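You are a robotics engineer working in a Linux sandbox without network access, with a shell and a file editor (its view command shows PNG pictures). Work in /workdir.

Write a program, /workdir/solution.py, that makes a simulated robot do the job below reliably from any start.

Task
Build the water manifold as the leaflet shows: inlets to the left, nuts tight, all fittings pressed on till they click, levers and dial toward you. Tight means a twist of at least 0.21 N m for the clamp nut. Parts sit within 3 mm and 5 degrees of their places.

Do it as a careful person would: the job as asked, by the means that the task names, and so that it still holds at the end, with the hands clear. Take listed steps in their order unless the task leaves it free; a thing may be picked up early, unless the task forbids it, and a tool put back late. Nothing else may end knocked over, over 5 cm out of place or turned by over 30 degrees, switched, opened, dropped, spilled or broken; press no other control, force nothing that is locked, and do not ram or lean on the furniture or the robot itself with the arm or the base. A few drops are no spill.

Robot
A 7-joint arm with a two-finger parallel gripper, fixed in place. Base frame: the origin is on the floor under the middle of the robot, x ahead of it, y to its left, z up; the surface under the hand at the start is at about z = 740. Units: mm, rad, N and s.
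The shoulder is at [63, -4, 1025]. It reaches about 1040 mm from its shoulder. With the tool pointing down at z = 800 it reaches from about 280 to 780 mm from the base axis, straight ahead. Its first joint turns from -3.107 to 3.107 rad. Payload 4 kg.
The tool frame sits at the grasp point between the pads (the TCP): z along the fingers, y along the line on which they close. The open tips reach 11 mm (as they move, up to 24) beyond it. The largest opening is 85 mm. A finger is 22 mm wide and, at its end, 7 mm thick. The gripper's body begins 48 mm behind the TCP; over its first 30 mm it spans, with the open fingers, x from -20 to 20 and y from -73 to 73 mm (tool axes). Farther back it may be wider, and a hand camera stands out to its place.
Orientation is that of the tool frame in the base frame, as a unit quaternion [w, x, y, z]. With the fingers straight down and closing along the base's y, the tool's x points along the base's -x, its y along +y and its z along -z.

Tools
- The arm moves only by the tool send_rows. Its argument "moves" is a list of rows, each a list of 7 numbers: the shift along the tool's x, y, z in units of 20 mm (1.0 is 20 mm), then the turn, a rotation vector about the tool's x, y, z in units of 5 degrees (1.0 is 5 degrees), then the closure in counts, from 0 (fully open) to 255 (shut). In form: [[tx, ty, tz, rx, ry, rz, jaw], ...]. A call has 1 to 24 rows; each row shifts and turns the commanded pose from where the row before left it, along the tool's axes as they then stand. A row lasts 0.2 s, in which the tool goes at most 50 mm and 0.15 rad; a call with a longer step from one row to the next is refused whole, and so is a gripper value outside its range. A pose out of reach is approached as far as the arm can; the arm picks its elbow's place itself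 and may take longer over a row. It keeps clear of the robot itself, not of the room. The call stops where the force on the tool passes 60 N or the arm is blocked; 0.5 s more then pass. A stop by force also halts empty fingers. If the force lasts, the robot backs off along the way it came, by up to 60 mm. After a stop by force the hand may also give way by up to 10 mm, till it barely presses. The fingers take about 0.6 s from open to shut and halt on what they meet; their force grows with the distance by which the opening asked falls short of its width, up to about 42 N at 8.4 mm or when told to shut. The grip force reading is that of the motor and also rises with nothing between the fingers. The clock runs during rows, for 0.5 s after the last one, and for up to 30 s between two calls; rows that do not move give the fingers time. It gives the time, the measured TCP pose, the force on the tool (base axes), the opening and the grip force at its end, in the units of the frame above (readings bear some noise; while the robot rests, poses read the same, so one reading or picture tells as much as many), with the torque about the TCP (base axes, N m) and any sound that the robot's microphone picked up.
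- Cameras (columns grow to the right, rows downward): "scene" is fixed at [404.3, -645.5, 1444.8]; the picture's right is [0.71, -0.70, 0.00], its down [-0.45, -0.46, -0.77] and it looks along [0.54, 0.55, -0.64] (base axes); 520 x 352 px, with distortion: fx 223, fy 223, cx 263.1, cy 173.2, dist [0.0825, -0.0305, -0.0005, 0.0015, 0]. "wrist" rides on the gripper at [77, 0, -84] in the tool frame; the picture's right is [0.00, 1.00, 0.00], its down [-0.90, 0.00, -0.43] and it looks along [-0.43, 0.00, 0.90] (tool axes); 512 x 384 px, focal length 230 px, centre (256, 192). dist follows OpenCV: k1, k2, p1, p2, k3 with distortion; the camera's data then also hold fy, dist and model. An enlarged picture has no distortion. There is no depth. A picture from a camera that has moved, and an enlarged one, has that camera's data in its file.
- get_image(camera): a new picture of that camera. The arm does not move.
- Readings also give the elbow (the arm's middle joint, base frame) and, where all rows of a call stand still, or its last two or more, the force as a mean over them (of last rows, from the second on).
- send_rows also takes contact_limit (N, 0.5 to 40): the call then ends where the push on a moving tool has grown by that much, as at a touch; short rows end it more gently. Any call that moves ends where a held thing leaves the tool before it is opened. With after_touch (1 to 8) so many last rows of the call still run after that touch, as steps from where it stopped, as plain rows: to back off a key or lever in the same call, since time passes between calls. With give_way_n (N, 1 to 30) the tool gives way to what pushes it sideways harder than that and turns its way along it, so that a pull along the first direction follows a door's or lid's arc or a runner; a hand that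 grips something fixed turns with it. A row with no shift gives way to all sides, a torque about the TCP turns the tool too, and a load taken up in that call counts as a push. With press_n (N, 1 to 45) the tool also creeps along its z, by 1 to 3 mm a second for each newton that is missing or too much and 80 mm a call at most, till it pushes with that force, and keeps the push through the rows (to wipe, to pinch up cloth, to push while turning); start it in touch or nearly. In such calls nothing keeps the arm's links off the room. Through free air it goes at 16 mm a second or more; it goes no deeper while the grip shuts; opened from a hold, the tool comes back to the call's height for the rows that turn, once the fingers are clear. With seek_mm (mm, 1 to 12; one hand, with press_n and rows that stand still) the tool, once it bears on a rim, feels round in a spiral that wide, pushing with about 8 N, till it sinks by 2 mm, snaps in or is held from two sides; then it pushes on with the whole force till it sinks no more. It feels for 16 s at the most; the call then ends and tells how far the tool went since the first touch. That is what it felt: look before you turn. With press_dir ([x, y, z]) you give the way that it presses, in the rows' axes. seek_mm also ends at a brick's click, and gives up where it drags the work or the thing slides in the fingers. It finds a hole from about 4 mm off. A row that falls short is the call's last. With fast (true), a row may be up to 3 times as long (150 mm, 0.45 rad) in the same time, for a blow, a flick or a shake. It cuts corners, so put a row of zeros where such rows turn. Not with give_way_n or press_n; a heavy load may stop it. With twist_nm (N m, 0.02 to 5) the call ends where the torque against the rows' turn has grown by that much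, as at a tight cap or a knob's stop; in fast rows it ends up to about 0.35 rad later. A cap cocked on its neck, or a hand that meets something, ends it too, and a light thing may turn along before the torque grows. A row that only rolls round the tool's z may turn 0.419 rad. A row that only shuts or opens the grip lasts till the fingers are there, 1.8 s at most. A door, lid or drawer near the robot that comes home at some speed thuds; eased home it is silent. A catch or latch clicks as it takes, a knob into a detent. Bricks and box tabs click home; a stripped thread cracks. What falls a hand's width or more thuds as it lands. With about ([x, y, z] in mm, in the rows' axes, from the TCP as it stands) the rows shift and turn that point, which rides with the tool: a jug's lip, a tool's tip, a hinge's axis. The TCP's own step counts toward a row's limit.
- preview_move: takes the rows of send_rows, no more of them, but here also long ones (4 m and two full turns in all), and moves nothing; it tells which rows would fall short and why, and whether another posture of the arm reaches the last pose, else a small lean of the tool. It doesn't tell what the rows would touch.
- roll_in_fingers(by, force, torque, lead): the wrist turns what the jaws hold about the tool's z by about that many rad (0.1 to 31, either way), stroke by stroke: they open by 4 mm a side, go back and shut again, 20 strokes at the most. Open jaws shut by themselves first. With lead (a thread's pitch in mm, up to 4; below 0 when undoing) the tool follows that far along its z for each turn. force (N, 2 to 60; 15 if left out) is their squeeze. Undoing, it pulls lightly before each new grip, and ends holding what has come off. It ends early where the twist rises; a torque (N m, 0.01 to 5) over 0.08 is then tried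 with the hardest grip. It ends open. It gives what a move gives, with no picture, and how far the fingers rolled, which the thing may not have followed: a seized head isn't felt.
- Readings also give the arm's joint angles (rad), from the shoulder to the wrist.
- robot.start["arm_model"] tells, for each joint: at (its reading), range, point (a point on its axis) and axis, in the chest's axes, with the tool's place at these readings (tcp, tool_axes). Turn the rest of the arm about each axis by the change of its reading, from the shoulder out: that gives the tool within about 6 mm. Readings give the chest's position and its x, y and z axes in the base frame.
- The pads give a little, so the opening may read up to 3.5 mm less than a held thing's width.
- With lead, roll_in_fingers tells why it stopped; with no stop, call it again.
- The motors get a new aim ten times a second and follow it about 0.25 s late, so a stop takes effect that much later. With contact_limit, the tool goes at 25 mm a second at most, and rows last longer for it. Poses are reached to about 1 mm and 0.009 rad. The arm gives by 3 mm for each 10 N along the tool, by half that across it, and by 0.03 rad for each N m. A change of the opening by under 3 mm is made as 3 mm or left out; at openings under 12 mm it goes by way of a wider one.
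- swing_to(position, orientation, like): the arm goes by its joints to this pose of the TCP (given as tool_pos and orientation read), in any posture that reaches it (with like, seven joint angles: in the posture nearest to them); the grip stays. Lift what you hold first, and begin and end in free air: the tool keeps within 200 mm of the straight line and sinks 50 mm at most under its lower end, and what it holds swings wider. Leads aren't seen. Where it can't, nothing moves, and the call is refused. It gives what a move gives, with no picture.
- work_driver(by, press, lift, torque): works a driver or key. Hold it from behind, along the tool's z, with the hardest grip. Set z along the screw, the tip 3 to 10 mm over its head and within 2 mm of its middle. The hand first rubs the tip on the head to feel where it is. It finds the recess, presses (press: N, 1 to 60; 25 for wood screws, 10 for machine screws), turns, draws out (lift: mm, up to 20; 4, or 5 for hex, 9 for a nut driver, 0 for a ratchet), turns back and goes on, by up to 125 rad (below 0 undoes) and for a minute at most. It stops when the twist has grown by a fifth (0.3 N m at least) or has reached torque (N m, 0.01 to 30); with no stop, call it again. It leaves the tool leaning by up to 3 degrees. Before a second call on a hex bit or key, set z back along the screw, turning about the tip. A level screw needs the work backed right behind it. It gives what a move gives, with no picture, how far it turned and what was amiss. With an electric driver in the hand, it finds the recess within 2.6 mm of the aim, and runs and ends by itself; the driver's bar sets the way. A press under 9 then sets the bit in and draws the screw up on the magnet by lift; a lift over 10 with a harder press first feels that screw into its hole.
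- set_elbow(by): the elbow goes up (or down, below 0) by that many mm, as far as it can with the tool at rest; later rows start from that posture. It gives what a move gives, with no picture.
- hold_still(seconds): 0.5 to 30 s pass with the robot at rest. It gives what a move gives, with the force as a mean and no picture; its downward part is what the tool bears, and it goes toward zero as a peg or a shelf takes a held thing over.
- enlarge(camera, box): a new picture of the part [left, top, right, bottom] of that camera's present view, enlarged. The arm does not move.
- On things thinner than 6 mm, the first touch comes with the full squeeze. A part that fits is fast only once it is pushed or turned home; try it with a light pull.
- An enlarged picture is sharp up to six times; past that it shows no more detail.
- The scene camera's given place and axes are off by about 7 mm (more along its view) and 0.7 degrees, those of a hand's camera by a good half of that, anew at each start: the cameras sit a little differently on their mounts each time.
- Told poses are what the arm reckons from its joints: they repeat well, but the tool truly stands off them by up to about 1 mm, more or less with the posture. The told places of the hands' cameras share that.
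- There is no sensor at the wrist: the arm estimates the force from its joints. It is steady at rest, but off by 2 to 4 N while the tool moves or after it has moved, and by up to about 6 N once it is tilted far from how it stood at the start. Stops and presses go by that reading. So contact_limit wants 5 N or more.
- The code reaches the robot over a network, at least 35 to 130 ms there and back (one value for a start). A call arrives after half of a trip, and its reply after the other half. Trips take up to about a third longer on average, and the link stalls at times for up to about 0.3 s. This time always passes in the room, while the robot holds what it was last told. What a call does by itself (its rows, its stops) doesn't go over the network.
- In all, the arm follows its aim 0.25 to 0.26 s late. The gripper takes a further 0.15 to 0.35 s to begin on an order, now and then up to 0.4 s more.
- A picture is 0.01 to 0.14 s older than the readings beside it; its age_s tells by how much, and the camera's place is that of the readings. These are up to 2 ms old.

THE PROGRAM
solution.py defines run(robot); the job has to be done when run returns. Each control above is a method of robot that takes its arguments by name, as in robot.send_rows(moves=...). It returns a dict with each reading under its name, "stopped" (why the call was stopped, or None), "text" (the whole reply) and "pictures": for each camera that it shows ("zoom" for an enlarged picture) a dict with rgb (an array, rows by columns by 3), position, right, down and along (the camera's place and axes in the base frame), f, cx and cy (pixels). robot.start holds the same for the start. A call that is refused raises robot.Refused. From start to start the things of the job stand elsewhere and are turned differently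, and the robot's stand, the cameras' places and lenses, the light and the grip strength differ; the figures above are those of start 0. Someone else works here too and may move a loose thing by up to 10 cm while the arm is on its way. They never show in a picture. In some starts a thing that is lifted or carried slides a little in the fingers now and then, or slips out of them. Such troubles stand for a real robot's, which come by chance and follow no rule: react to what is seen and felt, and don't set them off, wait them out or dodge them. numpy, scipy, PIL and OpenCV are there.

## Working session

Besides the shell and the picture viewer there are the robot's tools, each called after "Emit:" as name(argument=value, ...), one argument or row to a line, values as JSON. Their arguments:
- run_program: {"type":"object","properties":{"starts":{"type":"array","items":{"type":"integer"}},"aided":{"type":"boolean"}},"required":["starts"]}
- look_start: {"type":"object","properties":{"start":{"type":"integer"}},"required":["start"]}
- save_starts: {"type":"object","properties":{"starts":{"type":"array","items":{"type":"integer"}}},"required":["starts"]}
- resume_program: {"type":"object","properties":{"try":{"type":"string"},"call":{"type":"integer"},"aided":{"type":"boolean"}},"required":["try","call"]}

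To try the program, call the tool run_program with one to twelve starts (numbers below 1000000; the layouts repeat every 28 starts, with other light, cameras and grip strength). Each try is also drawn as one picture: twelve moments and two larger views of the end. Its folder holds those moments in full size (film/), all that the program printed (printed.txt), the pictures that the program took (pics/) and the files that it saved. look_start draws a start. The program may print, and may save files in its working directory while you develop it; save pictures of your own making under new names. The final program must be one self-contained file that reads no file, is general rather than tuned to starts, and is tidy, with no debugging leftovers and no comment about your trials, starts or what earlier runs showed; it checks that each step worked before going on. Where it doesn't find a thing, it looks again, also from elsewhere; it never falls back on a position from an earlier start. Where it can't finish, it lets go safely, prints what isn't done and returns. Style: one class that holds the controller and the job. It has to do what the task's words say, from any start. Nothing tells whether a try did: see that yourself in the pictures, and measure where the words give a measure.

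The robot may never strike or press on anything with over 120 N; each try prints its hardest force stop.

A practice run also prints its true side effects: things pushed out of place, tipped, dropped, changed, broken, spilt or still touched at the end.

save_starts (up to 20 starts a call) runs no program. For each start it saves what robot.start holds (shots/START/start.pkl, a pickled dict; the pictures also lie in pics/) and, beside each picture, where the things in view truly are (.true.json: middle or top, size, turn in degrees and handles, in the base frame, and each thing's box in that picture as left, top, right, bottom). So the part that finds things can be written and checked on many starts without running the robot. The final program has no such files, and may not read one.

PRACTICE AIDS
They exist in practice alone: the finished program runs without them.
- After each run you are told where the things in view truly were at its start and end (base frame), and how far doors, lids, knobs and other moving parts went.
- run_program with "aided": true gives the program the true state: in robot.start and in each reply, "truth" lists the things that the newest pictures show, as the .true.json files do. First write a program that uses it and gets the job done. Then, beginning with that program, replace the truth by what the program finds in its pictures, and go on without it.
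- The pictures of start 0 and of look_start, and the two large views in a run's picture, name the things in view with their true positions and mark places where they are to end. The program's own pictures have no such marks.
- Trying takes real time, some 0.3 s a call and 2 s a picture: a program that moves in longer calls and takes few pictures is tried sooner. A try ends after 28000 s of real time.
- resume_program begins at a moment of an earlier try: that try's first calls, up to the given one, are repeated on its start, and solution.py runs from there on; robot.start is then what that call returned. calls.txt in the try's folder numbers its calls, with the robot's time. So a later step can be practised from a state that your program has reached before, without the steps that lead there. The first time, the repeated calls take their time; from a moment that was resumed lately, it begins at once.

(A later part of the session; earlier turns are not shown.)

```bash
            if other is not skip and aside < form.radius + other.kind.form.radius and corners[:, 2].max() > lowest:
                found.append((other.kind.form, inverse(view.pose) @ at))
        return found

    def fit(self, kind, pose, views, spread=None, reaches=(5, 3, 1.5, 1), skip=None, frame=None):
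        """Moves a pose, along the axes of a frame, till the shape lies on the pictures. Also gives how well it does."""
        spread = spread or (RESTING if upright(pose) else LYING)
        frame = shift(*apply(pose, kind.form.middle * Z)) if frame is None else frame
        inner = inverse(frame) @ pose

        def moved(values):
            return frame @ twist(values[:6]) @ inner @ turn(Z, values[6])

        sights = [(kind.form, view, lambda values, back=inverse(view.pose): back @ moved(values),
                   self.hiders(view, kind.form, pose, skip)) for view in views]
        values, found = align(sights, np.zeros(7), spread, reaches)
        DEV.fit(self, kind, moved(values), views, values, found)  #D
        return moved(values), found

    @staticmethod
    def share_shown(view, kind, pose):
        return shown(view, apply(inverse(view.pose) @ pose, kind.cloud[::5])).mean()

    def best_view(self, views, kind, pose):
        return max(views, key=lambda view: self.share_shown(view, kind, pose) ** 4 * view.f
                   / np.linalg.norm(view.pose[:3, 3] - pose[:3, 3]))

    def place(self, thing, pose):
        thing.pose, thing.cloud = pose, apply(pose, thing.kind.cloud)
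        thing.low, thing.high = thing.cloud.min(0), thing.cloud.max(0)
        thing.middle = apply(pose, thing.kind.form.middle)

    def lose(self, thing, where):
        self.things = [other for other in self.things if other is not thing]
        self.lost.append(np.array(where))

    def named(self, name):
        return [thing for thing in self.things if thing.kind.name == name]

    def missing(self):
        return [kind for kind in KINDS.values() if len(self.named(kind.name)) < kind.count]

    def find(self, views, kinds, middle=(420, 0), half=(580, 900)):
        """Looks for missing things of some kinds in pictures of the table."""
        chart = chart_of(views, (*middle[:2], self.table + 10), half)
        for thing in self.things:
            cover(chart, thing.kind.form.solids, thing.pose)
        out = np.linalg.norm(chart.points[..., :2] - self.axis, axis=2)
        for kind in kinds:
            wanted, rated = kind.count - len(self.named(kind.name)), []
            for score, pose in search(chart, kind, self.table, (out > 200) & (out < 980))[:wanted + 3]:
                reaches = (12, 8, 5, 3, 1.5) if kind.form.radius > 150 else (5, 3, 1.5, 1)
                pose, found = self.fit(kind, pose, [self.best_view(views, kind, pose)], reaches=reaches)
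                rated.append((score + found, pose, score))
            LOG("find", kind.name, [(r[2], r[0] - r[2]) for r in sorted(rated, key=lambda item: -item[0])])  #D
            for rating, pose, _ in sorted(rated, key=lambda item: -item[0]):
                thing = Record(kind=kind, loose=bool(kind.pinches))
                self.place(thing, pose)
                taken = any(distance(other.kind.form, apply(inverse(other.pose), [thing.middle]))[0] < 4
                            for other in self.things)
                if wanted and rating > 1.0 and not taken:
                    wanted -= 1
                    self.things.append(thing)
                    cover(chart, kind.form.solids, pose)
        DEV.chart(self, chart)  #D

    def calibrate(self, views):
        """Learns how the camera sits on the hand from the board, seen from several sides, and feels the board's height."""
        board = self.named("board")[0]
        if board.pose[:2, 0] @ (board.pose[:2, 3] - self.axis) < 0:
            self.place(board, board.pose @ turn(Z, 180))
        centre, ahead = board.pose[:3, 3], heading(board.pose[:2, 3] - self.axis)
        views = [view for view in views if self.share_shown(view, board.kind, board.pose) > 0.6]
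        for yaw, height in ((90, 200), (90, 95), (0, 130), (-90, 200), (-90, 95)):
            self.travel(hand_at(centre + height * Z, ahead + yaw))
            views.append(self.photograph())
        self.set_jaw(0)
        low = hand_at(centre + (BOARD_TOP + fingertip(0)) * Z, ahead - 90)
        self.move(shift(0, 0, 25) @ low)
        self.touch(shift(0, 0, -25) @ low, limit=6, stride=2)
        felt = self.pose[2, 3] - low[2, 3]
        self.move(shift(0, 0, HOVER) @ low)
        self.table += felt
        for thing in self.things:
            self.place(thing, shift(0, 0, felt) @ thing.pose)

        def board_at(values):
            return board.pose @ twist([values[6], values[7], 0, 0, 0, values[8]])

        sights = [(board.kind.form, view, lambda values, told=view.told: inverse(told @ twist(values[:6])) @ board_at(values),
                   self.hiders(view, board.kind.form, board.pose, board)) for view in views]
        values, found = align(sights, np.zeros(9), (5, 5, 5, 0.6, 0.6, 0.6, 10, 10, 2), (10, 7, 4, 2.5, 1.5, 1))
        LOG("calibrate", felt, values, found, len(views))  #D
        if found < 0.4:
            raise RuntimeError("the board does not look as it should")
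        self.mount = twist(values[:6])
        self.place(board, board_at(values))

    def take_stock(self):
        """Surveys the table and finds the board, the leaflet and all parts."""
        self.rise(SURVEYS[0]["azimuths"][0])
        large = [KINDS[name] for name in ("board", "red bar", "blue bar", "leaflet")]
        for plan in SURVEYS:
            views = self.survey(**plan)
            self.find(views, [kind for kind in large if not self.named(kind.name)])
            if self.named("board") and self.named("leaflet"):
                break
        else:
            raise RuntimeError("the board or the leaflet is not to be seen")
        self.calibrate(views)
        for view in views:
            view.pose = view.told @ self.mount
        for thing in self.things[1:]:
            view = self.best_view(views, thing.kind, thing.pose)
            self.place(thing, self.fit(thing.kind, thing.pose, [view], reaches=(8, 5, 3, 1.5), skip=thing)[0])
        self.find(views, self.missing())
        if self.missing():
            self.find(self.survey(**SURVEYS[1]), self.missing())
        self.places += [corner[:2] for thing in self.things for corner in apply(thing.pose, thing.kind.form.corners)]
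        self.room = ConvexHull(self.places).equations
        self.top = ConvexHull(self.places[1:]).equations

    def seek(self, kind):
        """Looks again for what has gone astray: where it was last, then all over the table."""
        while self.lost and self.missing():
            where = self.lost.pop()
            self.set_jaw(85)
            out = np.clip(np.linalg.norm(where[:2]) - 20, 420, 640)
            self.travel(turn(Z, np.clip(heading(where), -60, 95)) @ hand_at((out, 0, SURVEY_HEIGHT), 0, 25))
            self.find(self.overview(), self.missing(), where, (320, 320))
        self.lost = []
        for plan in SURVEYS:
            if not any(thing.loose for thing in self.named(kind.name)):
                self.find(self.survey(**plan), self.missing())
        if not any(thing.loose for thing in self.named(kind.name)):
            raise RuntimeError(f"no {kind.name} is to be found")

    def watch(self, target):
        """Checks on a thing and its neighbours before the hand goes down to it."""
        plain, where = self.photograph(), target.middle
        views = [self.close_up((target.kind.form, target.pose))] if target.kind.form.radius < 150 else [plain]
        for thing in [thing for thing in self.things if thing.loose]:
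            if thing is target:
                pose, found = self.fit(thing.kind, thing.pose, views, skip=thing)
            elif np.linalg.norm(thing.middle - where) < 200 and self.share_shown(plain, thing.kind, thing.pose) > 0.9:
                pose, found = thing.pose, self.fit(thing.kind, thing.pose, [plain], reaches=(4, 2), skip=thing)[1] + 0.2
            else:
                continue
            if found > 0.55:
                self.place(thing, pose)
            else:
                LOG("LOST", thing.kind.name, thing.middle, found, thing is target)  #D
                self.lose(thing, thing.middle)
        if self.lost:
            self.find([plain], self.missing(), where, (220, 220))
            raise InterruptedError

    def measure_grasp(self, views):
        """Finds how the thing sits between the fingers, also where it has slid."""
        kind, pose = self.held.kind, self.pose @ self.grasp
        frame = shift(*(apply(pose, self.hold.centre) - self.pose[:3, 3])) @ self.pose
        spread = (*IN_HAND[:6], 5) if "valve" in kind.name else IN_HAND
        best, found = self.fit(kind, pose, views, spread, (3, 1.5, 1), self.held, frame)
        slid = (3, 0.5, 4, 1, 8, 1, spread[6])
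        for drop, tilt in product((0, 5, 10), (0, 12, -12)):
            if found > 0.7:
                break
            start = shift(0, 0, -drop) @ frame @ turn(Y, tilt) @ inverse(frame) @ pose
            other, share = self.fit(kind, start, views, slid, (6, 4, 2, 1), self.held, frame)
            if share > found + 0.08:
                best, found = other, share
        LOG("grasp", kind.name, untwist(inverse(frame) @ best @ inverse(pose) @ frame), found)  #D
        self.grasp = inverse(self.pose) @ best
        return found

    # ------------------------------------------------------------ planning

    def gap(self, form, pose, skip=(), most=22.0):
        """The distance from a shape to the nearest thing."""
        corners, back = apply(pose, form.corners), inverse(pose)
        low, high, least = corners.min(0) - 2 * most, corners.max(0) + 2 * most, most
        for thing in self.things:
            if any(thing is other for other in skip) or np.any(thing.low > high) or np.any(thing.high < low):
                continue
            points = apply(back, thing.cloud)
            beyond = np.maximum(form.corners.min(0) - points, points - form.corners.max(0)).max(1)
            points = points[beyond < least + thing.kind.berth]
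            if len(points):
                least = min(least, distance(form, points).min() - thing.kind.berth)
        return least

    def burden(self, hand, width, opening, thing):
        """What speaks against having the hand at a pose round a thing: infinite where it cannot be there."""
        joints, hover = joints_for(self.arm, hand), hand @ shift(0, 0, -HOVER)
        if joints is None or joints_for(self.arm, hover) is None or joints_for(self.arm, shift(0, 0, 25) @ hand) is None:
            return np.inf
        form = hand_form(width, opening)
        corners = apply(hand, form.corners)
        body = corners[form.corners[:, 2] < -40, 2].min() - self.table
        outside = np.max(corners[:, :2] @ self.room[:, :2].T + self.room[:, 2])
        if body < 12 or outside > 115:
            return np.inf
        gap = self.gap(form, hand, [thing], 15)
        if gap < 2 or self.gap(form, hover, [thing], 15) < 12:
            return np.inf
        strain = np.maximum(np.abs(joints[[4, 6]]) - (1.2, 1.8), 0).sum() + max(0.4 - joints[5], 0) * 4
        return 15 / gap + 30 / body + 2 * strain + max(outside - 50, 0) / 30

    def holds(self, thing, pose, purpose):
        """The holds that can be taken on a thing for a purpose ("mount", "stand" or "fetch"), best first."""
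        cloud, queue = apply(pose, thing.kind.cloud), []
        lowest = max(cloud[:, 2].min() + 2.5, self.table + 3) if cloud[:, 2].min() > self.table + 5 else self.table + 1.5
        for index, hold in enumerate(holds_of(thing.kind, pose, lowest, purpose == "mount")):
            lean = np.degrees(np.arccos(np.clip(-hold.hand[2, 2], -1, 1)))
            if purpose == "stand":
                after = np.degrees(np.arccos(np.clip(-hold.hand[:3, 2] @ pose[:3, 2], -1, 1)))
                if after > 57 or abs(hold.hand[:3, 1] @ pose[:3, 2]) > 0.15:
                    continue
                lean = abs(after - 45)
            turning = np.degrees(np.arccos(np.clip(hold.hand[:3, 1] @ self.pose[:3, 1], -1, 1)))
            queue.append((hold.cost + lean / 15 + min(turning, 30) / 100, index, False, hold))
        heapq.heapify(queue)
        while queue:
            cost, index, rated, hold = heapq.heappop(queue)
            if rated:
                yield hold
            elif distance(hand_form(hold.width + 3, hold.opening), apply(inverse(hold.hand), cloud)).min() > 0.2:
                cost += self.burden(hold.hand, hold.width, hold.opening, thing) - 1
                if cost < np.inf:
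                    heapq.heappush(queue, (cost, index, True, hold))

    def seat_for(self, thing, grasp, hold, step):
        """The best of a step's seats that the hand can bring a thing to, or None."""
        base = self.named(step.base)[0]
        seats = [step.seat @ turn(Z, yaw) for yaw in range(0, 360, max(thing.kind.period, 30))]
        hands = [base.pose @ seat @ inverse(grasp) for seat in seats]
        ahead = heading(base.pose[:2, 3] - self.axis)
        costs = [self.burden(hand, hold.width, round(hold.width + 8), thing) + abs(wrap(heading(hand[:3, 0]) - ahead)) / 200
                 for hand in hands]
        return seats[np.argmin(costs)] if min(costs) < np.inf else None

    def direct(self, thing, pose, step):
        """A plan to put a thing in straight from a pose, or None."""
        for hold in islice(self.holds(thing, pose, "mount"), 16):
            seat = self.seat_for(thing, inverse(hold.hand) @ pose, hold, step)
            if seat is not None:
                return Record(thing=thing, hold=hold, seat=seat, spot=None)
        return None

    def spots(self, thing, shun=None):
        """Free places on the table within easy reach, best first."""
        grid = np.stack(np.meshgrid(np.arange(-100, 800, 20), np.arange(-700, 800, 20)), -1).reshape(-1, 2)
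        out = np.linalg.norm(grid - self.axis, axis=1)
        inside = -np.max(grid @ self.top[:, :2].T + self.top[:, 2], axis=1)
        others = np.vstack([other.cloud[::4, :2] for other in self.things if other is not thing])
        free = cKDTree(others).query(grid)[0]
        cost = (np.linalg.norm(grid - thing.middle[:2], axis=1) / 200 + np.abs(out - 500) / 100
                + np.maximum(110 - free, 0) / 20 + np.maximum(70 - inside, 0) / 30)
        cost[(out < 330) | (out > 660) | (inside < 25) | (free < 38)] = np.inf
        if shun is not None:
            cost[np.linalg.norm(grid - shun.middle[:2], axis=1) < 170] = np.inf
        for _ in range(14):
            if cost.min() < np.inf:
                spot = grid[np.argmin(cost)]
                cost[np.linalg.norm(grid - spot, axis=1) < 45] = np.inf
                yield spot

    def spot_for(self, thing, grasp, hold, rest, useful, shun=None):
        """A pose on the table to which the hand can bring a thing, resting in a given way, or None."""
        middle = apply(rest, thing.kind.form.middle) * (1, 1, 0)
        for spot in self.spots(thing, shun):
            poses = [shift(*spot, self.table) @ turn(Z, yaw) @ shift(*-middle) @ rest for yaw in range(0, 360, 30)]
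            costs = [self.burden(pose @ inverse(grasp), hold.width, hold.opening, thing) for pose in poses]
            for index in np.argsort(costs):
                pose = poses[index]
                on_table = np.max(apply(pose, thing.kind.form.corners)[:, :2] @ self.top[:, :2].T + self.top[:, 2]) < 0
                if costs[index] < 8 and on_table and self.gap(thing.kind.form, pose, [thing]) > 20 and useful(pose):
                    return pose
        return None

    def rest_of(self, thing):
        """How a thing would lie on the table if it were set down as it is."""
        return max(thing.kind.rests, key=lambda rest: rest[2, :3] @ thing.pose[2, :3])

    def staged(self, thing, purpose, useful, shun=None):
        """A plan to stand a thing up or to fetch it to a free spot, or None."""
        rest = np.eye(4) if purpose == "stand" else self.rest_of(thing)
        for hold in islice(self.holds(thing, thing.pose, purpose), 3):
            spot = self.spot_for(thing, inverse(hold.hand) @ thing.pose, hold, rest, useful, shun)
            if spot is not None:
                return Record(thing=thing, hold=hold, seat=None, spot=spot)
        return None

    def raking(self, thing):
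        """A plan to draw a long thing that lies too far out sideways toward the robot, or None."""
        across = thing.pose[:3, np.argmin(np.ptp(thing.kind.form.corners, axis=0)[:2])]
        outward = across * np.sign(across[:2] @ (thing.middle[:2] - self.axis))
        height = thing.high[2] - self.table
        behind = np.max((thing.cloud - thing.middle) @ outward) + 6
        for pull, lean in product(range(40, 200, 30), (15, 25, 35, 45)):
            slant = np.radians(lean)
            edge = np.r_[thing.middle[:2], self.table + 2.5] + outward * (behind + height * np.tan(slant))
            hand = hand_at(edge, heading(outward), lean) @ shift(11, 0, -fingertip(40))
            moved = shift(*(-pull * outward))
            way = [shift(*(-part * outward)) for part in np.linspace(0, pull + 10, 8)]
            if (all(self.burden(step @ hand, 40, 40, thing) < np.inf for step in way)
                    and all(self.gap(thing.kind.form, step @ thing.pose, [thing]) > 4 for step in way[1:])
                    and next(self.holds(thing, moved @ thing.pose, "fetch"), None)):
                return Record(thing=thing, hold=Record(hand=hand, opening=40), seat=None, spot=None,
                              pull=-(pull + 6) * outward, end=moved @ thing.pose)
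        return None

    def plan(self, step):
        """What to do next toward a step: put a part in, stand one up, fetch one or clear the way to one."""
        parts = sorted((thing for thing in self.named(step.kind.name) if thing.loose),
                       key=lambda thing: np.linalg.norm(thing.middle - self.pose[:3, 3]))

        def ready(thing, pose):
            return self.direct(thing, pose, step) if upright(pose) else next(self.holds(thing, pose, "stand"), None)

        def options():
            for thing in parts:
                yield self.direct(thing, thing.pose, step)
            for purpose, thing in product(("stand", "fetch"), parts):
                if purpose == "fetch" or not upright(thing.pose):
                    yield self.staged(thing, purpose, partial(ready, thing))
            for thing in parts:
                if thing.kind.form.radius > 60:
                    yield self.raking(thing)
            for thing in parts:
                others = [other for other in self.things if other.loose and other is not thing]
                for other in sorted(others, key=lambda other: np.linalg.norm(other.cloud - thing.middle, axis=1).min()):
                    if np.linalg.norm(other.cloud - thing.middle, axis=1).min() < 170:
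                        yield self.staged(other, "fetch", lambda pose: True, thing)

        plan = next(filter(None, options()), None)
        if plan is None:
            raise RuntimeError(f"no {step.kind.name} can be taken from where it lies")
        return plan

    # ------------------------------------------------------------ handling

    def pick(self, thing, hold):
        self.set_jaw(hold.opening)
        self.move(hold.hand @ shift(0, 0, -45), within=0.6)
        self.touch(hold.hand, limit=8, stride=5)
        if self.off(hold.hand) < 4:
            self.touch(hold.hand, limit=8)
        if self.off(hold.hand) > 3:
            LOG("BLOCKED", untwist(inverse(hold.hand) @ self.pose))  #D
            raise InterruptedError
        self.set_jaw(0)
        LOG("pick", thing.kind.name, self.opening, untwist(inverse(hold.hand) @ self.pose))  #D
        if not -3.5 < self.opening - hold.width < 3.5:
            self.set_jaw(hold.opening)
            raise InterruptedError
        grasp = inverse(self.pose) @ thing.pose
        self.held, self.hold, self.grasp = thing, hold, shift(0, -apply(grasp, hold.centre)[1], 0) @ grasp
        lifted = shift(0, 0, 25) @ self.pose
        height = lifted[2, 3] - self.table + 70
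        self.move(lifted, stride=12)
        self.move(self.raised(lifted, height))

    def let_go(self, opening):
        """Opens the fingers and backs off to where the camera sees the thing."""
        thing, self.held = self.held, None
        self.place(thing, self.pose @ self.grasp)
        self.set_jaw(opening)
        self.move(self.pose @ shift(0, 0, -25), stride=12)
        self.move(self.pose @ shift(0, 0, 25 - HOVER))

    def put_down(self, spot):
        thing = self.held
        self.travel(shift(0, 0, 80) @ spot @ inverse(self.grasp))
        self.measure_grasp([self.close_up((thing.kind.form, self.pose @ self.grasp))])
        hand = spot @ inverse(self.grasp)
        if self.burden(hand, self.hold.width, self.hold.opening, thing) == np.inf:
            raise InterruptedError
        self.move(shift(0, 0, 30) @ hand, within=1.0)
        rest = self.force
        self.touch(shift(0, 0, 4) @ hand, limit=6, stride=5)
        if self.off(hand) > 7:
            raise InterruptedError
        self.touch(shift(0, 0, -0.7) @ hand, limit=6, stride=1.5)
        LOG("down", untwist(self.pose @ inverse(hand))[3:], self.pose[:3, 3] - hand[:3, 3], self.force - rest)  #D
        self.relax(rest)
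        self.let_go(self.hold.opening)
        self.place(thing, spot)

    def put_aside(self):
        """Sets what the hand holds down on a free spot, in whichever way it can."""
        for rest in self.held.kind.rests:
            spot = self.spot_for(self.held, self.grasp, self.hold, rest, lambda pose: True)
            if spot is not None:
                return self.put_down(spot)
        raise RuntimeError(f"there is no room to set the {self.held.kind.name} down")

    def rake(self, plan):
        self.set_jaw(plan.hold.opening)
        self.move(plan.hold.hand @ shift(0, 0, -45), within=0.6)
        self.touch(plan.hold.hand, limit=8, stride=5)
        self.touch(plan.hold.hand, limit=8)
        if self.off(plan.hold.hand) > 3:
            raise InterruptedError
        start = self.pose
        for part in np.linspace(0, 1, int(np.linalg.norm(plan.pull) / 30) + 2)[1:]:
            self.touch(shift(*(part * plan.pull)) @ plan.hold.hand, limit=15, stride=5)
        drawn = self.pose[:3, 3] - start[:3, 3] - plan.pull
        self.place(plan.thing, shift(*drawn[:2]) @ plan.end)
        self.move(shift(*(-4 * unit(plan.pull) + 20 * Z)) @ self.pose, stride=12)
        self.move(self.pose @ shift(0, 0, 20 - HOVER))

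    def aim(self, step, seat):
        """Measures the held part and what takes it in the same pictures. Gives the hand's pose with the part home."""
        base, thing = self.named(step.base)[0], self.held
        views = [self.photograph()]
        if thing.kind.form.radius < 150:
            views.append(self.close_up((thing.kind.form, self.pose @ self.grasp), (thing.kind.form, base.pose @ seat)))
        self.measure_grasp(views[-1:])
        pose, found = self.fit(base.kind, base.pose, views, SEATED, (3, 1.5, 1), base,
                               shift(*apply(base.pose, seat[:3, 3])))
        LOG("aim", step.kind.name, (pose @ seat)[:3, 3], (pose @ seat - base.pose @ seat)[:3, 3], found)  #D
        hand = (pose if found > 0.4 else base.pose) @ seat @ inverse(self.grasp)
        if hand[2, 2] > -0.98 or self.burden(hand, self.hold.width, round(self.hold.width + 8), thing) == np.inf:
            raise InterruptedError
        return hand

    def enter(self, step, seat):
        """Lowers the held part into or onto its seat till it meets resistance.

        Gives the hand's pose with the part home, and the force reading from before the touch."""
        hand = self.named(step.base)[0].pose @ seat @ inverse(self.grasp)
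        self.travel(shift(0, 0, step.entry + 65) @ hand)
        needed = {"board": step.entry - 2.5 if step.kind.name != "nut" else 4.0}.get(step.base, 2.5)
        for dx, dy in ((0, 0), (0, 0), (1, 0), (-1, 0), (0, 1), (0, -1), (2, 0), (-2, 0)):
            self.move(shift(0, 0, step.entry + 12) @ hand, stride=20, within=1.0)
            hand = self.aim(step, seat) @ shift(dx, dy)
            self.move(shift(0, 0, step.entry + 3) @ hand, stride=10, within=0.3)
            rest = self.force
            self.touch(shift(0, 0, -2.5) @ hand, limit=7, stride=2)
            depth = hand[2, 3] + step.entry - self.pose[2, 3]
            LOG("enter", step.kind.name, (dx, dy), depth, step.entry, self.pose[:2, 3] - hand[:2, 3], self.force - rest)  #D
            if depth > needed:
                return hand, rest
            self.move(shift(0, 0, depth + 6) @ self.pose, stride=8)
        raise InterruptedError

    def press(self, hand, rest, pivot, loads):
        """Pushes a fitting on, ever harder, and rocks it about its socket, till it clicks."""
        for most in loads:
            for _ in range(20):
                load = self.force - rest
                if self.clicked or load[2] > most:
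                    break
                if self.pose[2, 3] < hand[2, 3] - 5:
                    return
                self.nudge((*(0.7 * (hand[:2, 3] - self.pose[:2, 3]) + 0.2 * load[:2]), -2.5))
            for axis, degrees in ((3, 2), (4, 2), (5, 4)):
                LOG("press", most, axis, self.pose[2, 3] - hand[2, 3], self.force - rest, self.clicked)  #D
                if self.clicked:
                    return
                sway = np.outer((1, 1, 0, -1, -1, -1, -1, 0, 1, 1, 0), np.eye(6)[axis] * degrees / 10)
                self.send(np.c_[sway, np.full(len(sway), self.jaw)], about=[0, 0, float(pivot)])

    def push_on(self, hand, rest):
        """Presses the held fitting home and lets it go."""
        thing, opening = self.held, round(self.hold.width + 8)
        home = hand @ self.grasp
        by_friction = thing.kind.name == "cap"
        self.press(hand, rest, self.grasp[2, 3] - 6, (24,) if by_friction else (26, 34, 42, 48))
        self.relax(rest)
        if not self.clicked and not by_friction:
            self.move(shift(0, 0, SOCKET_DEPTH + 30) @ hand, stride=4)
            raise InterruptedError
        self.let_go(opening)
        if not self.clicked:
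            height = thing.kind.form.corners[:, 2].max()
            hand = hand_at(apply(home, (0, 0, height + fingertip(0))), heading(hand[:3, 0]))
            self.set_jaw(0)
            self.move(shift(0, 0, SOCKET_DEPTH + 3) @ hand, within=0.5)
            rest = self.force
            self.touch(hand, stride=2)
            self.press(hand, rest, fingertip(0) + height - 6, (30, 40, 48))
            self.relax(rest)
            self.move(shift(0, 0, HOVER) @ hand)
        self.place(thing, home)

    def tighten(self, hand, rest):
        """Runs the held nut down its stud till it is tight."""
        self.relax(rest, keep=2)
        thing, self.held = self.held, None
        home, tight = hand @ self.grasp, False
        for _ in range(8):
            reply = self.call("roll_in_fingers", by=31, lead=THREAD_LEAD, torque=NUT_TORQUE)
            LOG("roll", self.pose[2, 3] - hand[2, 3], reply["stopped"], reply["fingers rolled"])  #D
            tight = "torque" in (reply["stopped"] or "")
            if tight:
                break
        self.jaw = float(np.clip(3 * (85 - self.opening), 0, 255))
        self.place(thing, home)
        self.move(shift(0, 0, 25) @ self.pose, stride=12)
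        self.move(shift(0, 0, HOVER - 25) @ self.pose)
        return tight

    def inspect(self, thing, step, seat):
        """Looks at a part that was put in. Gives its shift and turn from its seat, or None if it isn't there."""
        base = self.named(step.base)[0]
        views = [self.photograph()]
        if thing.kind.form.radius < 150:
            views.append(self.close_up((thing.kind.form, thing.pose)))
        seen, _ = self.fit(base.kind, base.pose, views, SEATED, (2, 1), base, shift(*apply(base.pose, seat[:3, 3])))
        spread = ON_SPIGOT if thing.kind.form.radius < 60 else (2, 2, 2, 0.5, 0.5, 1, 0.01)
        turns = range(0, 60, 15) if thing.kind.name == "nut" else (0,)
        pose, found = max((self.fit(thing.kind, seen @ seat @ turn(Z, yaw), views[-1:], spread, skip=thing) for yaw in turns),
                          key=lambda fit: fit[1])
        error = inverse(seen @ seat) @ pose
        LOG("inspect", thing.kind.name, untwist(error), found)  #D
        if found < 0.4:
            return None
        self.place(thing, base.pose @ seat @ error)
        return untwist(error)

    def swivel(self, thing, by):
        """Turns a fitting on its spigot."""
        hold = next(self.holds(thing, thing.pose, "mount"), None)
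        if hold is not None:
            self.set_jaw(hold.opening)
            self.travel(hold.hand @ shift(0, 0, -HOVER))
            self.move(hold.hand @ shift(0, 0, -45), within=0.6)
            self.touch(hold.hand @ shift(0, 0, -1), limit=8, stride=5)
            self.set_jaw(0)
            self.move(self.pose @ turn(Z, -by))
            self.set_jaw(hold.opening)
            self.move(self.pose @ shift(0, 0, -HOVER), stride=20)

    def put_in(self, step, seat):
        """Puts the held part in, makes it fast and checks that it sits as it should."""
        thing, self.clicked = self.held, False
        hand, rest = self.enter(step, seat)
        if step.base != "board":
            self.push_on(hand, rest)
            fast = self.clicked
        elif thing.kind.name == "nut":
            fast = self.tighten(hand, rest)
        else:
            self.relax(rest)
            self.let_go(round(self.hold.width + 8))
            fast = None
        thing.loose = not fast
        error = self.inspect(thing, step, seat)
        for _ in range(3):
            if fast and thing.kind.period == 360 and error is not None and abs(error[5]) > 2.2:
                self.swivel(thing, -error[5])
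                error = self.inspect(thing, step, seat)
        if fast is None and error is not None and np.abs(error[:3]).max() < 2.8 and np.abs(error[3:]).max() < 3:
            thing.loose = False
            self.place(thing, self.named(step.base)[0].pose @ seat @ twist(error * (1, 1, 0, 0, 0, 1)))
        return not thing.loose

    def advance(self, step):
        """Does the next thing toward a step. Tells whether the step is done."""
        watched = None
        for _ in range(5):
            plan = self.plan(step)
            hover = plan.hold.hand @ shift(0, 0, -HOVER)
            DEV.plan(self, plan)  #D
            if watched is plan.thing and self.off(hover) < 15:
                break
            if self.off(hover) > 10:
                self.travel(hover)
            self.watch(plan.thing)
            watched = plan.thing
        else:
            raise InterruptedError
        if plan.seat is None and plan.spot is None:
            self.rake(plan)
            return False
        self.pick(plan.thing, plan.hold)
        if plan.seat is None:
            self.put_down(plan.spot)
            return False
        return self.put_in(step, plan.seat)

    def back_away(self):
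        """Gets the hand out from among the things after a move went wrong."""
        if self.pose[2, 3] < self.table + 150:
            way = shift(0, 0, 60) @ self.pose if self.held else self.pose @ shift(0, 0, -70)
            with suppress(InterruptedError):
                self.move(way, stride=15)

    def do_step(self, step):
        for _ in range(16):
            try:
                if self.held:
                    self.put_aside()
                self.seek(step.kind)
                if self.advance(step):
                    return
            except (InterruptedError, self.robot.Refused):
                DEV.trouble()  #D
                self.back_away()
        raise RuntimeError(f"the {step.kind.name} would not go in")

    def withdraw(self):
        """Sets down what the hand still holds and takes the hand clear."""
        for _ in range(3):
            try:
                if self.held:
                    self.put_aside()
                return self.travel(turn(Z, 15) @ hand_at((480, 0, SURVEY_HEIGHT), 0, 25))
            except (InterruptedError, RuntimeError, self.robot.Refused):
                self.back_away()

    def build(self):
        done = 0
        try:
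            self.take_stock()
            for step in STEPS:
                DEV.step(self, done)  #D
                self.do_step(step)
                done += 1
        except (InterruptedError, RuntimeError, self.robot.Refused) as trouble:
            DEV.trouble()  #D
            print(f"Not finished: {str(trouble) or 'the arm was stopped'}. Still to be put in:",
                  ", ".join(step.kind.name for step in STEPS[done:]))
        self.withdraw()


def run(robot):
    ManifoldBuilder(robot).build()
    DEV.end()  #D
E
python3 - <<'E'
p='/workdir/dev/geo.py';s=open(p).read()
s=s.replace("from functools import lru_cache\nfrom itertools import product\n","from contextlib import suppress\nfrom functools import lru_cache, partial\nfrom itertools import islice, product\n")
s=s.replace("from scipy.spatial.transform import Rotation","from scipy.spatial import ConvexHull, cKDTree\nfrom scipy.spatial.transform import Rotation")
s=s.replace('''def heading(vector):''','''def between(first, last, spacing=25.0):
    """Poses on the straight way from one pose, which is left out, to another that is turned alike."""
    offset = last[:3, 3] - first[:3, 3]
    return [shift(*(part * offset)) @ last for part in np.linspace(-1, 0, int(np.linalg.norm(offset) / spacing + 1.95))[1:]]


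def heading(vector):''')
open(p,'w').write(s)
p='/workdir/dev/find.py';s=open(p).read()
s=s.replace('''on the level square round a point''','''on a level rectangle round a point''').replace('''    steps = np.arange(-np.ceil(half / cell), np.ceil(half / cell) + 1) * cell
    points = np.stack(np.meshgrid(middle[0] + steps, middle[1] + steps, [middle[2]]), -1)[:, :, 0]
''','''    xs, ys = (np.arange(middle[k] - half[k], middle[k] + half[k], cell) for k in (0, 1))
    points = np.stack(np.meshgrid(xs, ys, [middle[2]]), -1)[:, :, 0]
''')
open(p,'w').write(s)
p='/workdir/dev/main.py';s=open(p).read()
s=s.replace('''        """Creeps to a pose, or till it meets something. Gives the way that is left."""
        self.send(self.rows_to([pose], stride), contact_limit=limit)
        return float((pose[:3, 3] - self.pose[:3, 3]) @ np.where(upright(-pose), -Z, unit(pose[:3, 3] - self.pose[:3, 3])))
''','''        """Creeps to a pose, or till it meets something."""
        self.send(self.rows_to([pose], stride), contact_limit=limit)
''')
open(p,'w').write(s)
E
cat > dev/devlog.py <<'E'
import os,time,pickle,traceback,sys
cv2.setNumThreads(1)
def _fmt(x):
    if isinstance(x,(float,np.floating)): return '%.2f'%x
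    if isinstance(x,np.ndarray): return '['+' '.join('%.1f'%v for v in x.ravel())+']'
    if isinstance(x,(list,tuple)): return '('+' '.join(_fmt(v) for v in x)+')'
    return str(x)
def LOG(*a):
    with open('log.txt','a') as f: f.write('#%d %ds p%d '%(DEV.n,DEV.t,DEV.pics)+' '.join(_fmt(x) for x in a)+'\n')
class DEV:
    n=0;t=0;pics=0;t0=time.time();fits=0;charts=0;troubles=0;stop_at=99;draw=True
    known=('t','tool_pos','orientation','force','ft_torque','opening','finger_force','joint angles','elbow','chest position','chest axes','mean force','fingers rolled','strokes')
    def call(s,control,args,reply):
        DEV.n+=1;DEV.t=reply.get('t',DEV.t)
        r={k:v for k,v in reply.items() if k!='pictures'}
        r['pictures']={k:{**p,'rgb':cv2.imencode('.png',p['rgb'])[1]} for k,p in (reply.get('pictures') or {}).items() if control in('get_image','enlarge')}
        if r['pictures']: DEV.pics+=1
        if DEV.n==1: pickle.dump(s.robot.start,open('rec.pkl','wb'))
        with open('rec.pkl','ab') as f: pickle.dump((control,args,r),f)
        heard=[l for l in reply['text'].splitlines() if l.startswith('heard')]
        if heard or (reply['stopped'] and 'contact_limit' not in args and control!='roll_in_fingers'): LOG('  >',control,reply['stopped'],heard,s.force)
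    def fit(s,kind,pose,views,values,found):
        if not DEV.draw: return
        v=views[-1];line=outline(kind.form,inverse(v.pose)@pose,v,s.hiders(v,kind.form,pose,None) if 0 else ())
        im=v.rgb.copy()
        for p in line.pixels: cv2.circle(im,tuple(np.round(p*16).astype(int)),8,(0,255,0),-1,cv2.LINE_8,4)
        cv2.putText(im,'%s %.2f #%d'%(kind.name,found,DEV.n),(4,14),0,.5,(255,255,0))
        os.makedirs('fits',exist_ok=True);DEV.fits+=1
        cv2.imwrite('fits/%04d_%03d_%s_%02d.jpg'%(DEV.n,DEV.fits,kind.name.replace(' ',''),found*100),im[...,::-1])
    def chart(s,ch):
        t=ch.tones;im=np.clip(150*np.exp(t[...,:1])*(1+np.dstack([1.5*t[...,1]-t[...,2],-1.5*t[...,1]-t[...,2],2*t[...,2]])),0,255).astype('u1').copy()
        cv2.drawContours(im,cv2.findContours((~ch.free&(ch.source>=0)).astype('u1'),0,1)[0],-1,(0,255,0),1)
        DEV.charts+=1;cv2.imwrite('chart%d.jpg'%DEV.charts,im[...,::-1])
    def plan(s,p):
        h=p.hold.hand;LOG('plan',p.thing.kind.name,p.thing.middle,'mount' if p.seat is not None else 'rake' if p.spot is None else ('to',p.spot[:3,3],'up' if upright(p.spot) else 'lying'),'yaw %d lean %d'%(heading(h[:3,1])+90,np.degrees(np.arccos(min(1,-h[2,2])))),'w',p.hold.opening,'q',s.joints[[2,4,5,6]])
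    def trouble():
        DEV.troubles+=1;LOG('TROUBLE',repr(sys.exc_info()[1])[:200],[(f.name,f.lineno) for f in traceback.extract_tb(sys.exc_info()[2])][-4:])
    def step(s,i):
        LOG('== step',i,STEPS[i].kind.name,'cpu',time.process_time())
        pickle.dump({k:v for k,v in s.__dict__.items() if k!='robot'},open('state%d.pkl'%i,'wb'))
        if i>=DEV.stop_at: raise RuntimeError('dev stop')
    def end():
        LOG('end');print('troubles',DEV.troubles,'calls',DEV.n,'t',int(DEV.t),'cpu',int(time.process_time()),'wall',int(time.time()-DEV.t0))
E
cat > dev/build.sh <<'E'
#!/bin/bash
# build.sh [final | "python lines for the dev build"]
cd /workdir/dev
if [ "$1" = final ]; then cat head.py geo.py arm.py parts.py find.py main.py | grep -v '  #D$' > ../solution.py
else { echo "import os;os.environ['OPENBLAS_NUM_THREADS']='1'"; cat geo.py arm.py parts.py find.py main.py devlog.py; echo "$1"; } > ../solution.py; fi
python3 -m py_compile ../solution.py
E
chmod +x dev/build.sh; dev/build.sh
cat > dev/t2.py <<'E'
import pickle,time,os,sys
exec(open('/workdir/solution.py').read())
for s in (1,5,11,19):
    os.makedirs(f'/tmp/t{s}',exist_ok=True);os.chdir(f'/tmp/t{s}');os.system('rm -rf log.txt fits');DEV.charts=0
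    st=pickle.load(open(f'/workdir/shots/{s}/start.pkl','rb'));b=ManifoldBuilder(Record(start=st));V=[]
    for l in pickle.load(open(f'/workdir/runs/011_start{s}/log.pkl','rb')):
        b.pose=l['T'];b.call=lambda c,**k:dict(pictures=dict(wrist=l['pic'],zoom=l['pic']));V.append(b.photograph(l['box']))
    t=time.time();b.find(V,b.missing());print(s,round(time.time()-t,1),[k.name for k in b.missing()]);print(open('log.txt').read().replace('#0 0s p0 find ',''))
    pickle.dump({k:v for k,v in b.__dict__.items() if k not in('robot','call')},open('state.pkl','wb'))
E
python3 dev/t2.py; python3 dev/mont.py 4 0.8 /tmp/t{1,5,11,19}/chart1.jpg
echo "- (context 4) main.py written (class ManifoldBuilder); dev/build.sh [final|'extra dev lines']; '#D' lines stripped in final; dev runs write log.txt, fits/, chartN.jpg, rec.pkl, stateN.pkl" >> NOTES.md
```

```text
1 46.4 ['leaflet']
board ((0.62 0.55) (0.41 0.39) (0.41 0.39) (0.36 0.28))
red bar ((0.57 0.68) (0.57 0.66) (0.39 0.37) (0.40 0.29))
blue bar ((0.52 0.68) (0.53 0.62) (0.38 0.52) (0.36 0.43))
leaflet ()
red valve ((0.73 0.93) (0.72 0.89) (0.68 0.92) (0.71 0.78) (0.44 0.46) (0.43 0.40) (0.41 0.28))
blue valve ((0.73 0.88) (0.72 0.88) (0.68 0.89) (0.61 0.80) (0.58 0.79) (0.40 0.49) (0.41 0.47) (0.41 0.39))
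gauge ((0.75 0.86) (0.49 0.48) (0.57 0.26) (0.49 0.21))
nut ((0.83 0.96) (0.79 0.70) (0.42 0.47) (0.46 0.40) (0.41 0.14))
cap ((0.72 0.86) (0.44 0.81) (0.41 0.43) (0.41 0.29) (0.41 0.25))
strap ((0.56 0.93) (0.61 0.82) (0.38 0.47) (0.42 0.43) (0.37 0.32))

5 55.0 ['leaflet']
board ((0.41 0.65) (0.31 0.24))
red bar ((0.65 0.63) (0.44 0.53) (0.41 0.51) (0.38 0.44))
blue bar ((0.59 0.65) (0.44 0.50) (0.40 0.51) (0.36 0.42))
leaflet ((0.33 0.44) (0.35 0.18) (0.34 0.15) (0.34 0.11))
red valve ((0.70 0.93) (0.64 0.87) (0.66 0.79) (0.50 0.84) (0.41 0.45) (0.36 0.37) (0.39 0.32))
blue valve ((0.66 0.89) (0.68 0.86) (0.61 0.91) (0.65 0.86) (0.63 0.84) (0.39 0.38) (0.40 0.32) (0.38 0.34))
gauge ((0.70 0.87) (0.56 0.50) (0.55 0.36) (0.57 0.23))
nut ((0.81 0.86) (0.67 0.90) (0.42 0.35) (0.42 0.20) (0.48 0.14))
cap ((0.50 0.80) (0.46 0.78) (0.42 0.43) (0.42 0.30) (0.40 0.25))
strap ((0.70 0.67) (0.54 0.68) (0.42 0.38) (0.42 0.30) (0.43 0.25))

11 53.8 ['leaflet']
board ((0.62 0.74) (0.42 0.25) (0.40 0.20))
red bar ((0.62 0.81) (0.42 0.59) (0.40 0.48) (0.38 0.22))
blue bar ((0.54 0.59) (0.41 0.47) (0.37 0.38) (0.35 0.32))
leaflet ()
red valve ((0.68 0.95) (0.71 0.91) (0.68 0.92) (0.72 0.87) (0.45 0.42) (0.40 0.22) (0.41 0.16))
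blue valve ((0.71 0.93) (0.68 0.94) (0.68 0.94) (0.67 0.91) (0.59 0.91) (0.40 0.48) (0.39 0.45) (0.42 0.38))
gauge ((0.76 0.91) (0.58 0.39) (0.54 0.36) (0.55 0.34))
nut ((0.72 0.97) (0.85 0.68) (0.51 0.33) (0.42 0.38) (0.42 0.37))
cap ((0.61 0.89) (0.64 0.81) (0.39 0.44) (0.40 0.42) (0.41 0.27))
strap ((0.63 0.97) (0.68 0.67) (0.39 0.54) (0.40 0.30) (0.39 0.28))

19 54.5 ['leaflet']
board ((0.54 0.57) (0.42 0.41) (0.43 0.32))
red bar ((0.63 0.68) (0.42 0.54) (0.41 0.51) (0.41 0.43))
blue bar ((0.63 0.58) (0.43 0.49) (0.40 0.37) (0.36 0.32))
leaflet ((0.31 0.38) (0.31 0.28) (0.31 0.27) (0.31 0.16))
red valve ((0.72 0.96) (0.75 0.92) (0.62 0.94) (0.69 0.82) (0.46 0.50) (0.42 0.43) (0.40 0.44))
blue valve ((0.70 0.96) (0.64 0.94) (0.64 0.90) (0.62 0.88) (0.60 0.85) (0.37 0.42) (0.39 0.40) (0.37 0.29))
gauge ((0.64 0.83) (0.52 0.43) (0.50 0.43) (0.59 0.31))
nut ((0.72 0.94) (0.83 0.82) (0.44 0.31) (0.40 0.26) (0.41 0.23))
cap ((0.73 0.83) (0.69 0.73) (0.42 0.37) (0.42 0.34) (0.40 0.28))
strap ((0.66 0.87) (0.66 0.56) (0.40 0.49) (0.39 0.44) (0.38 0.40))
```

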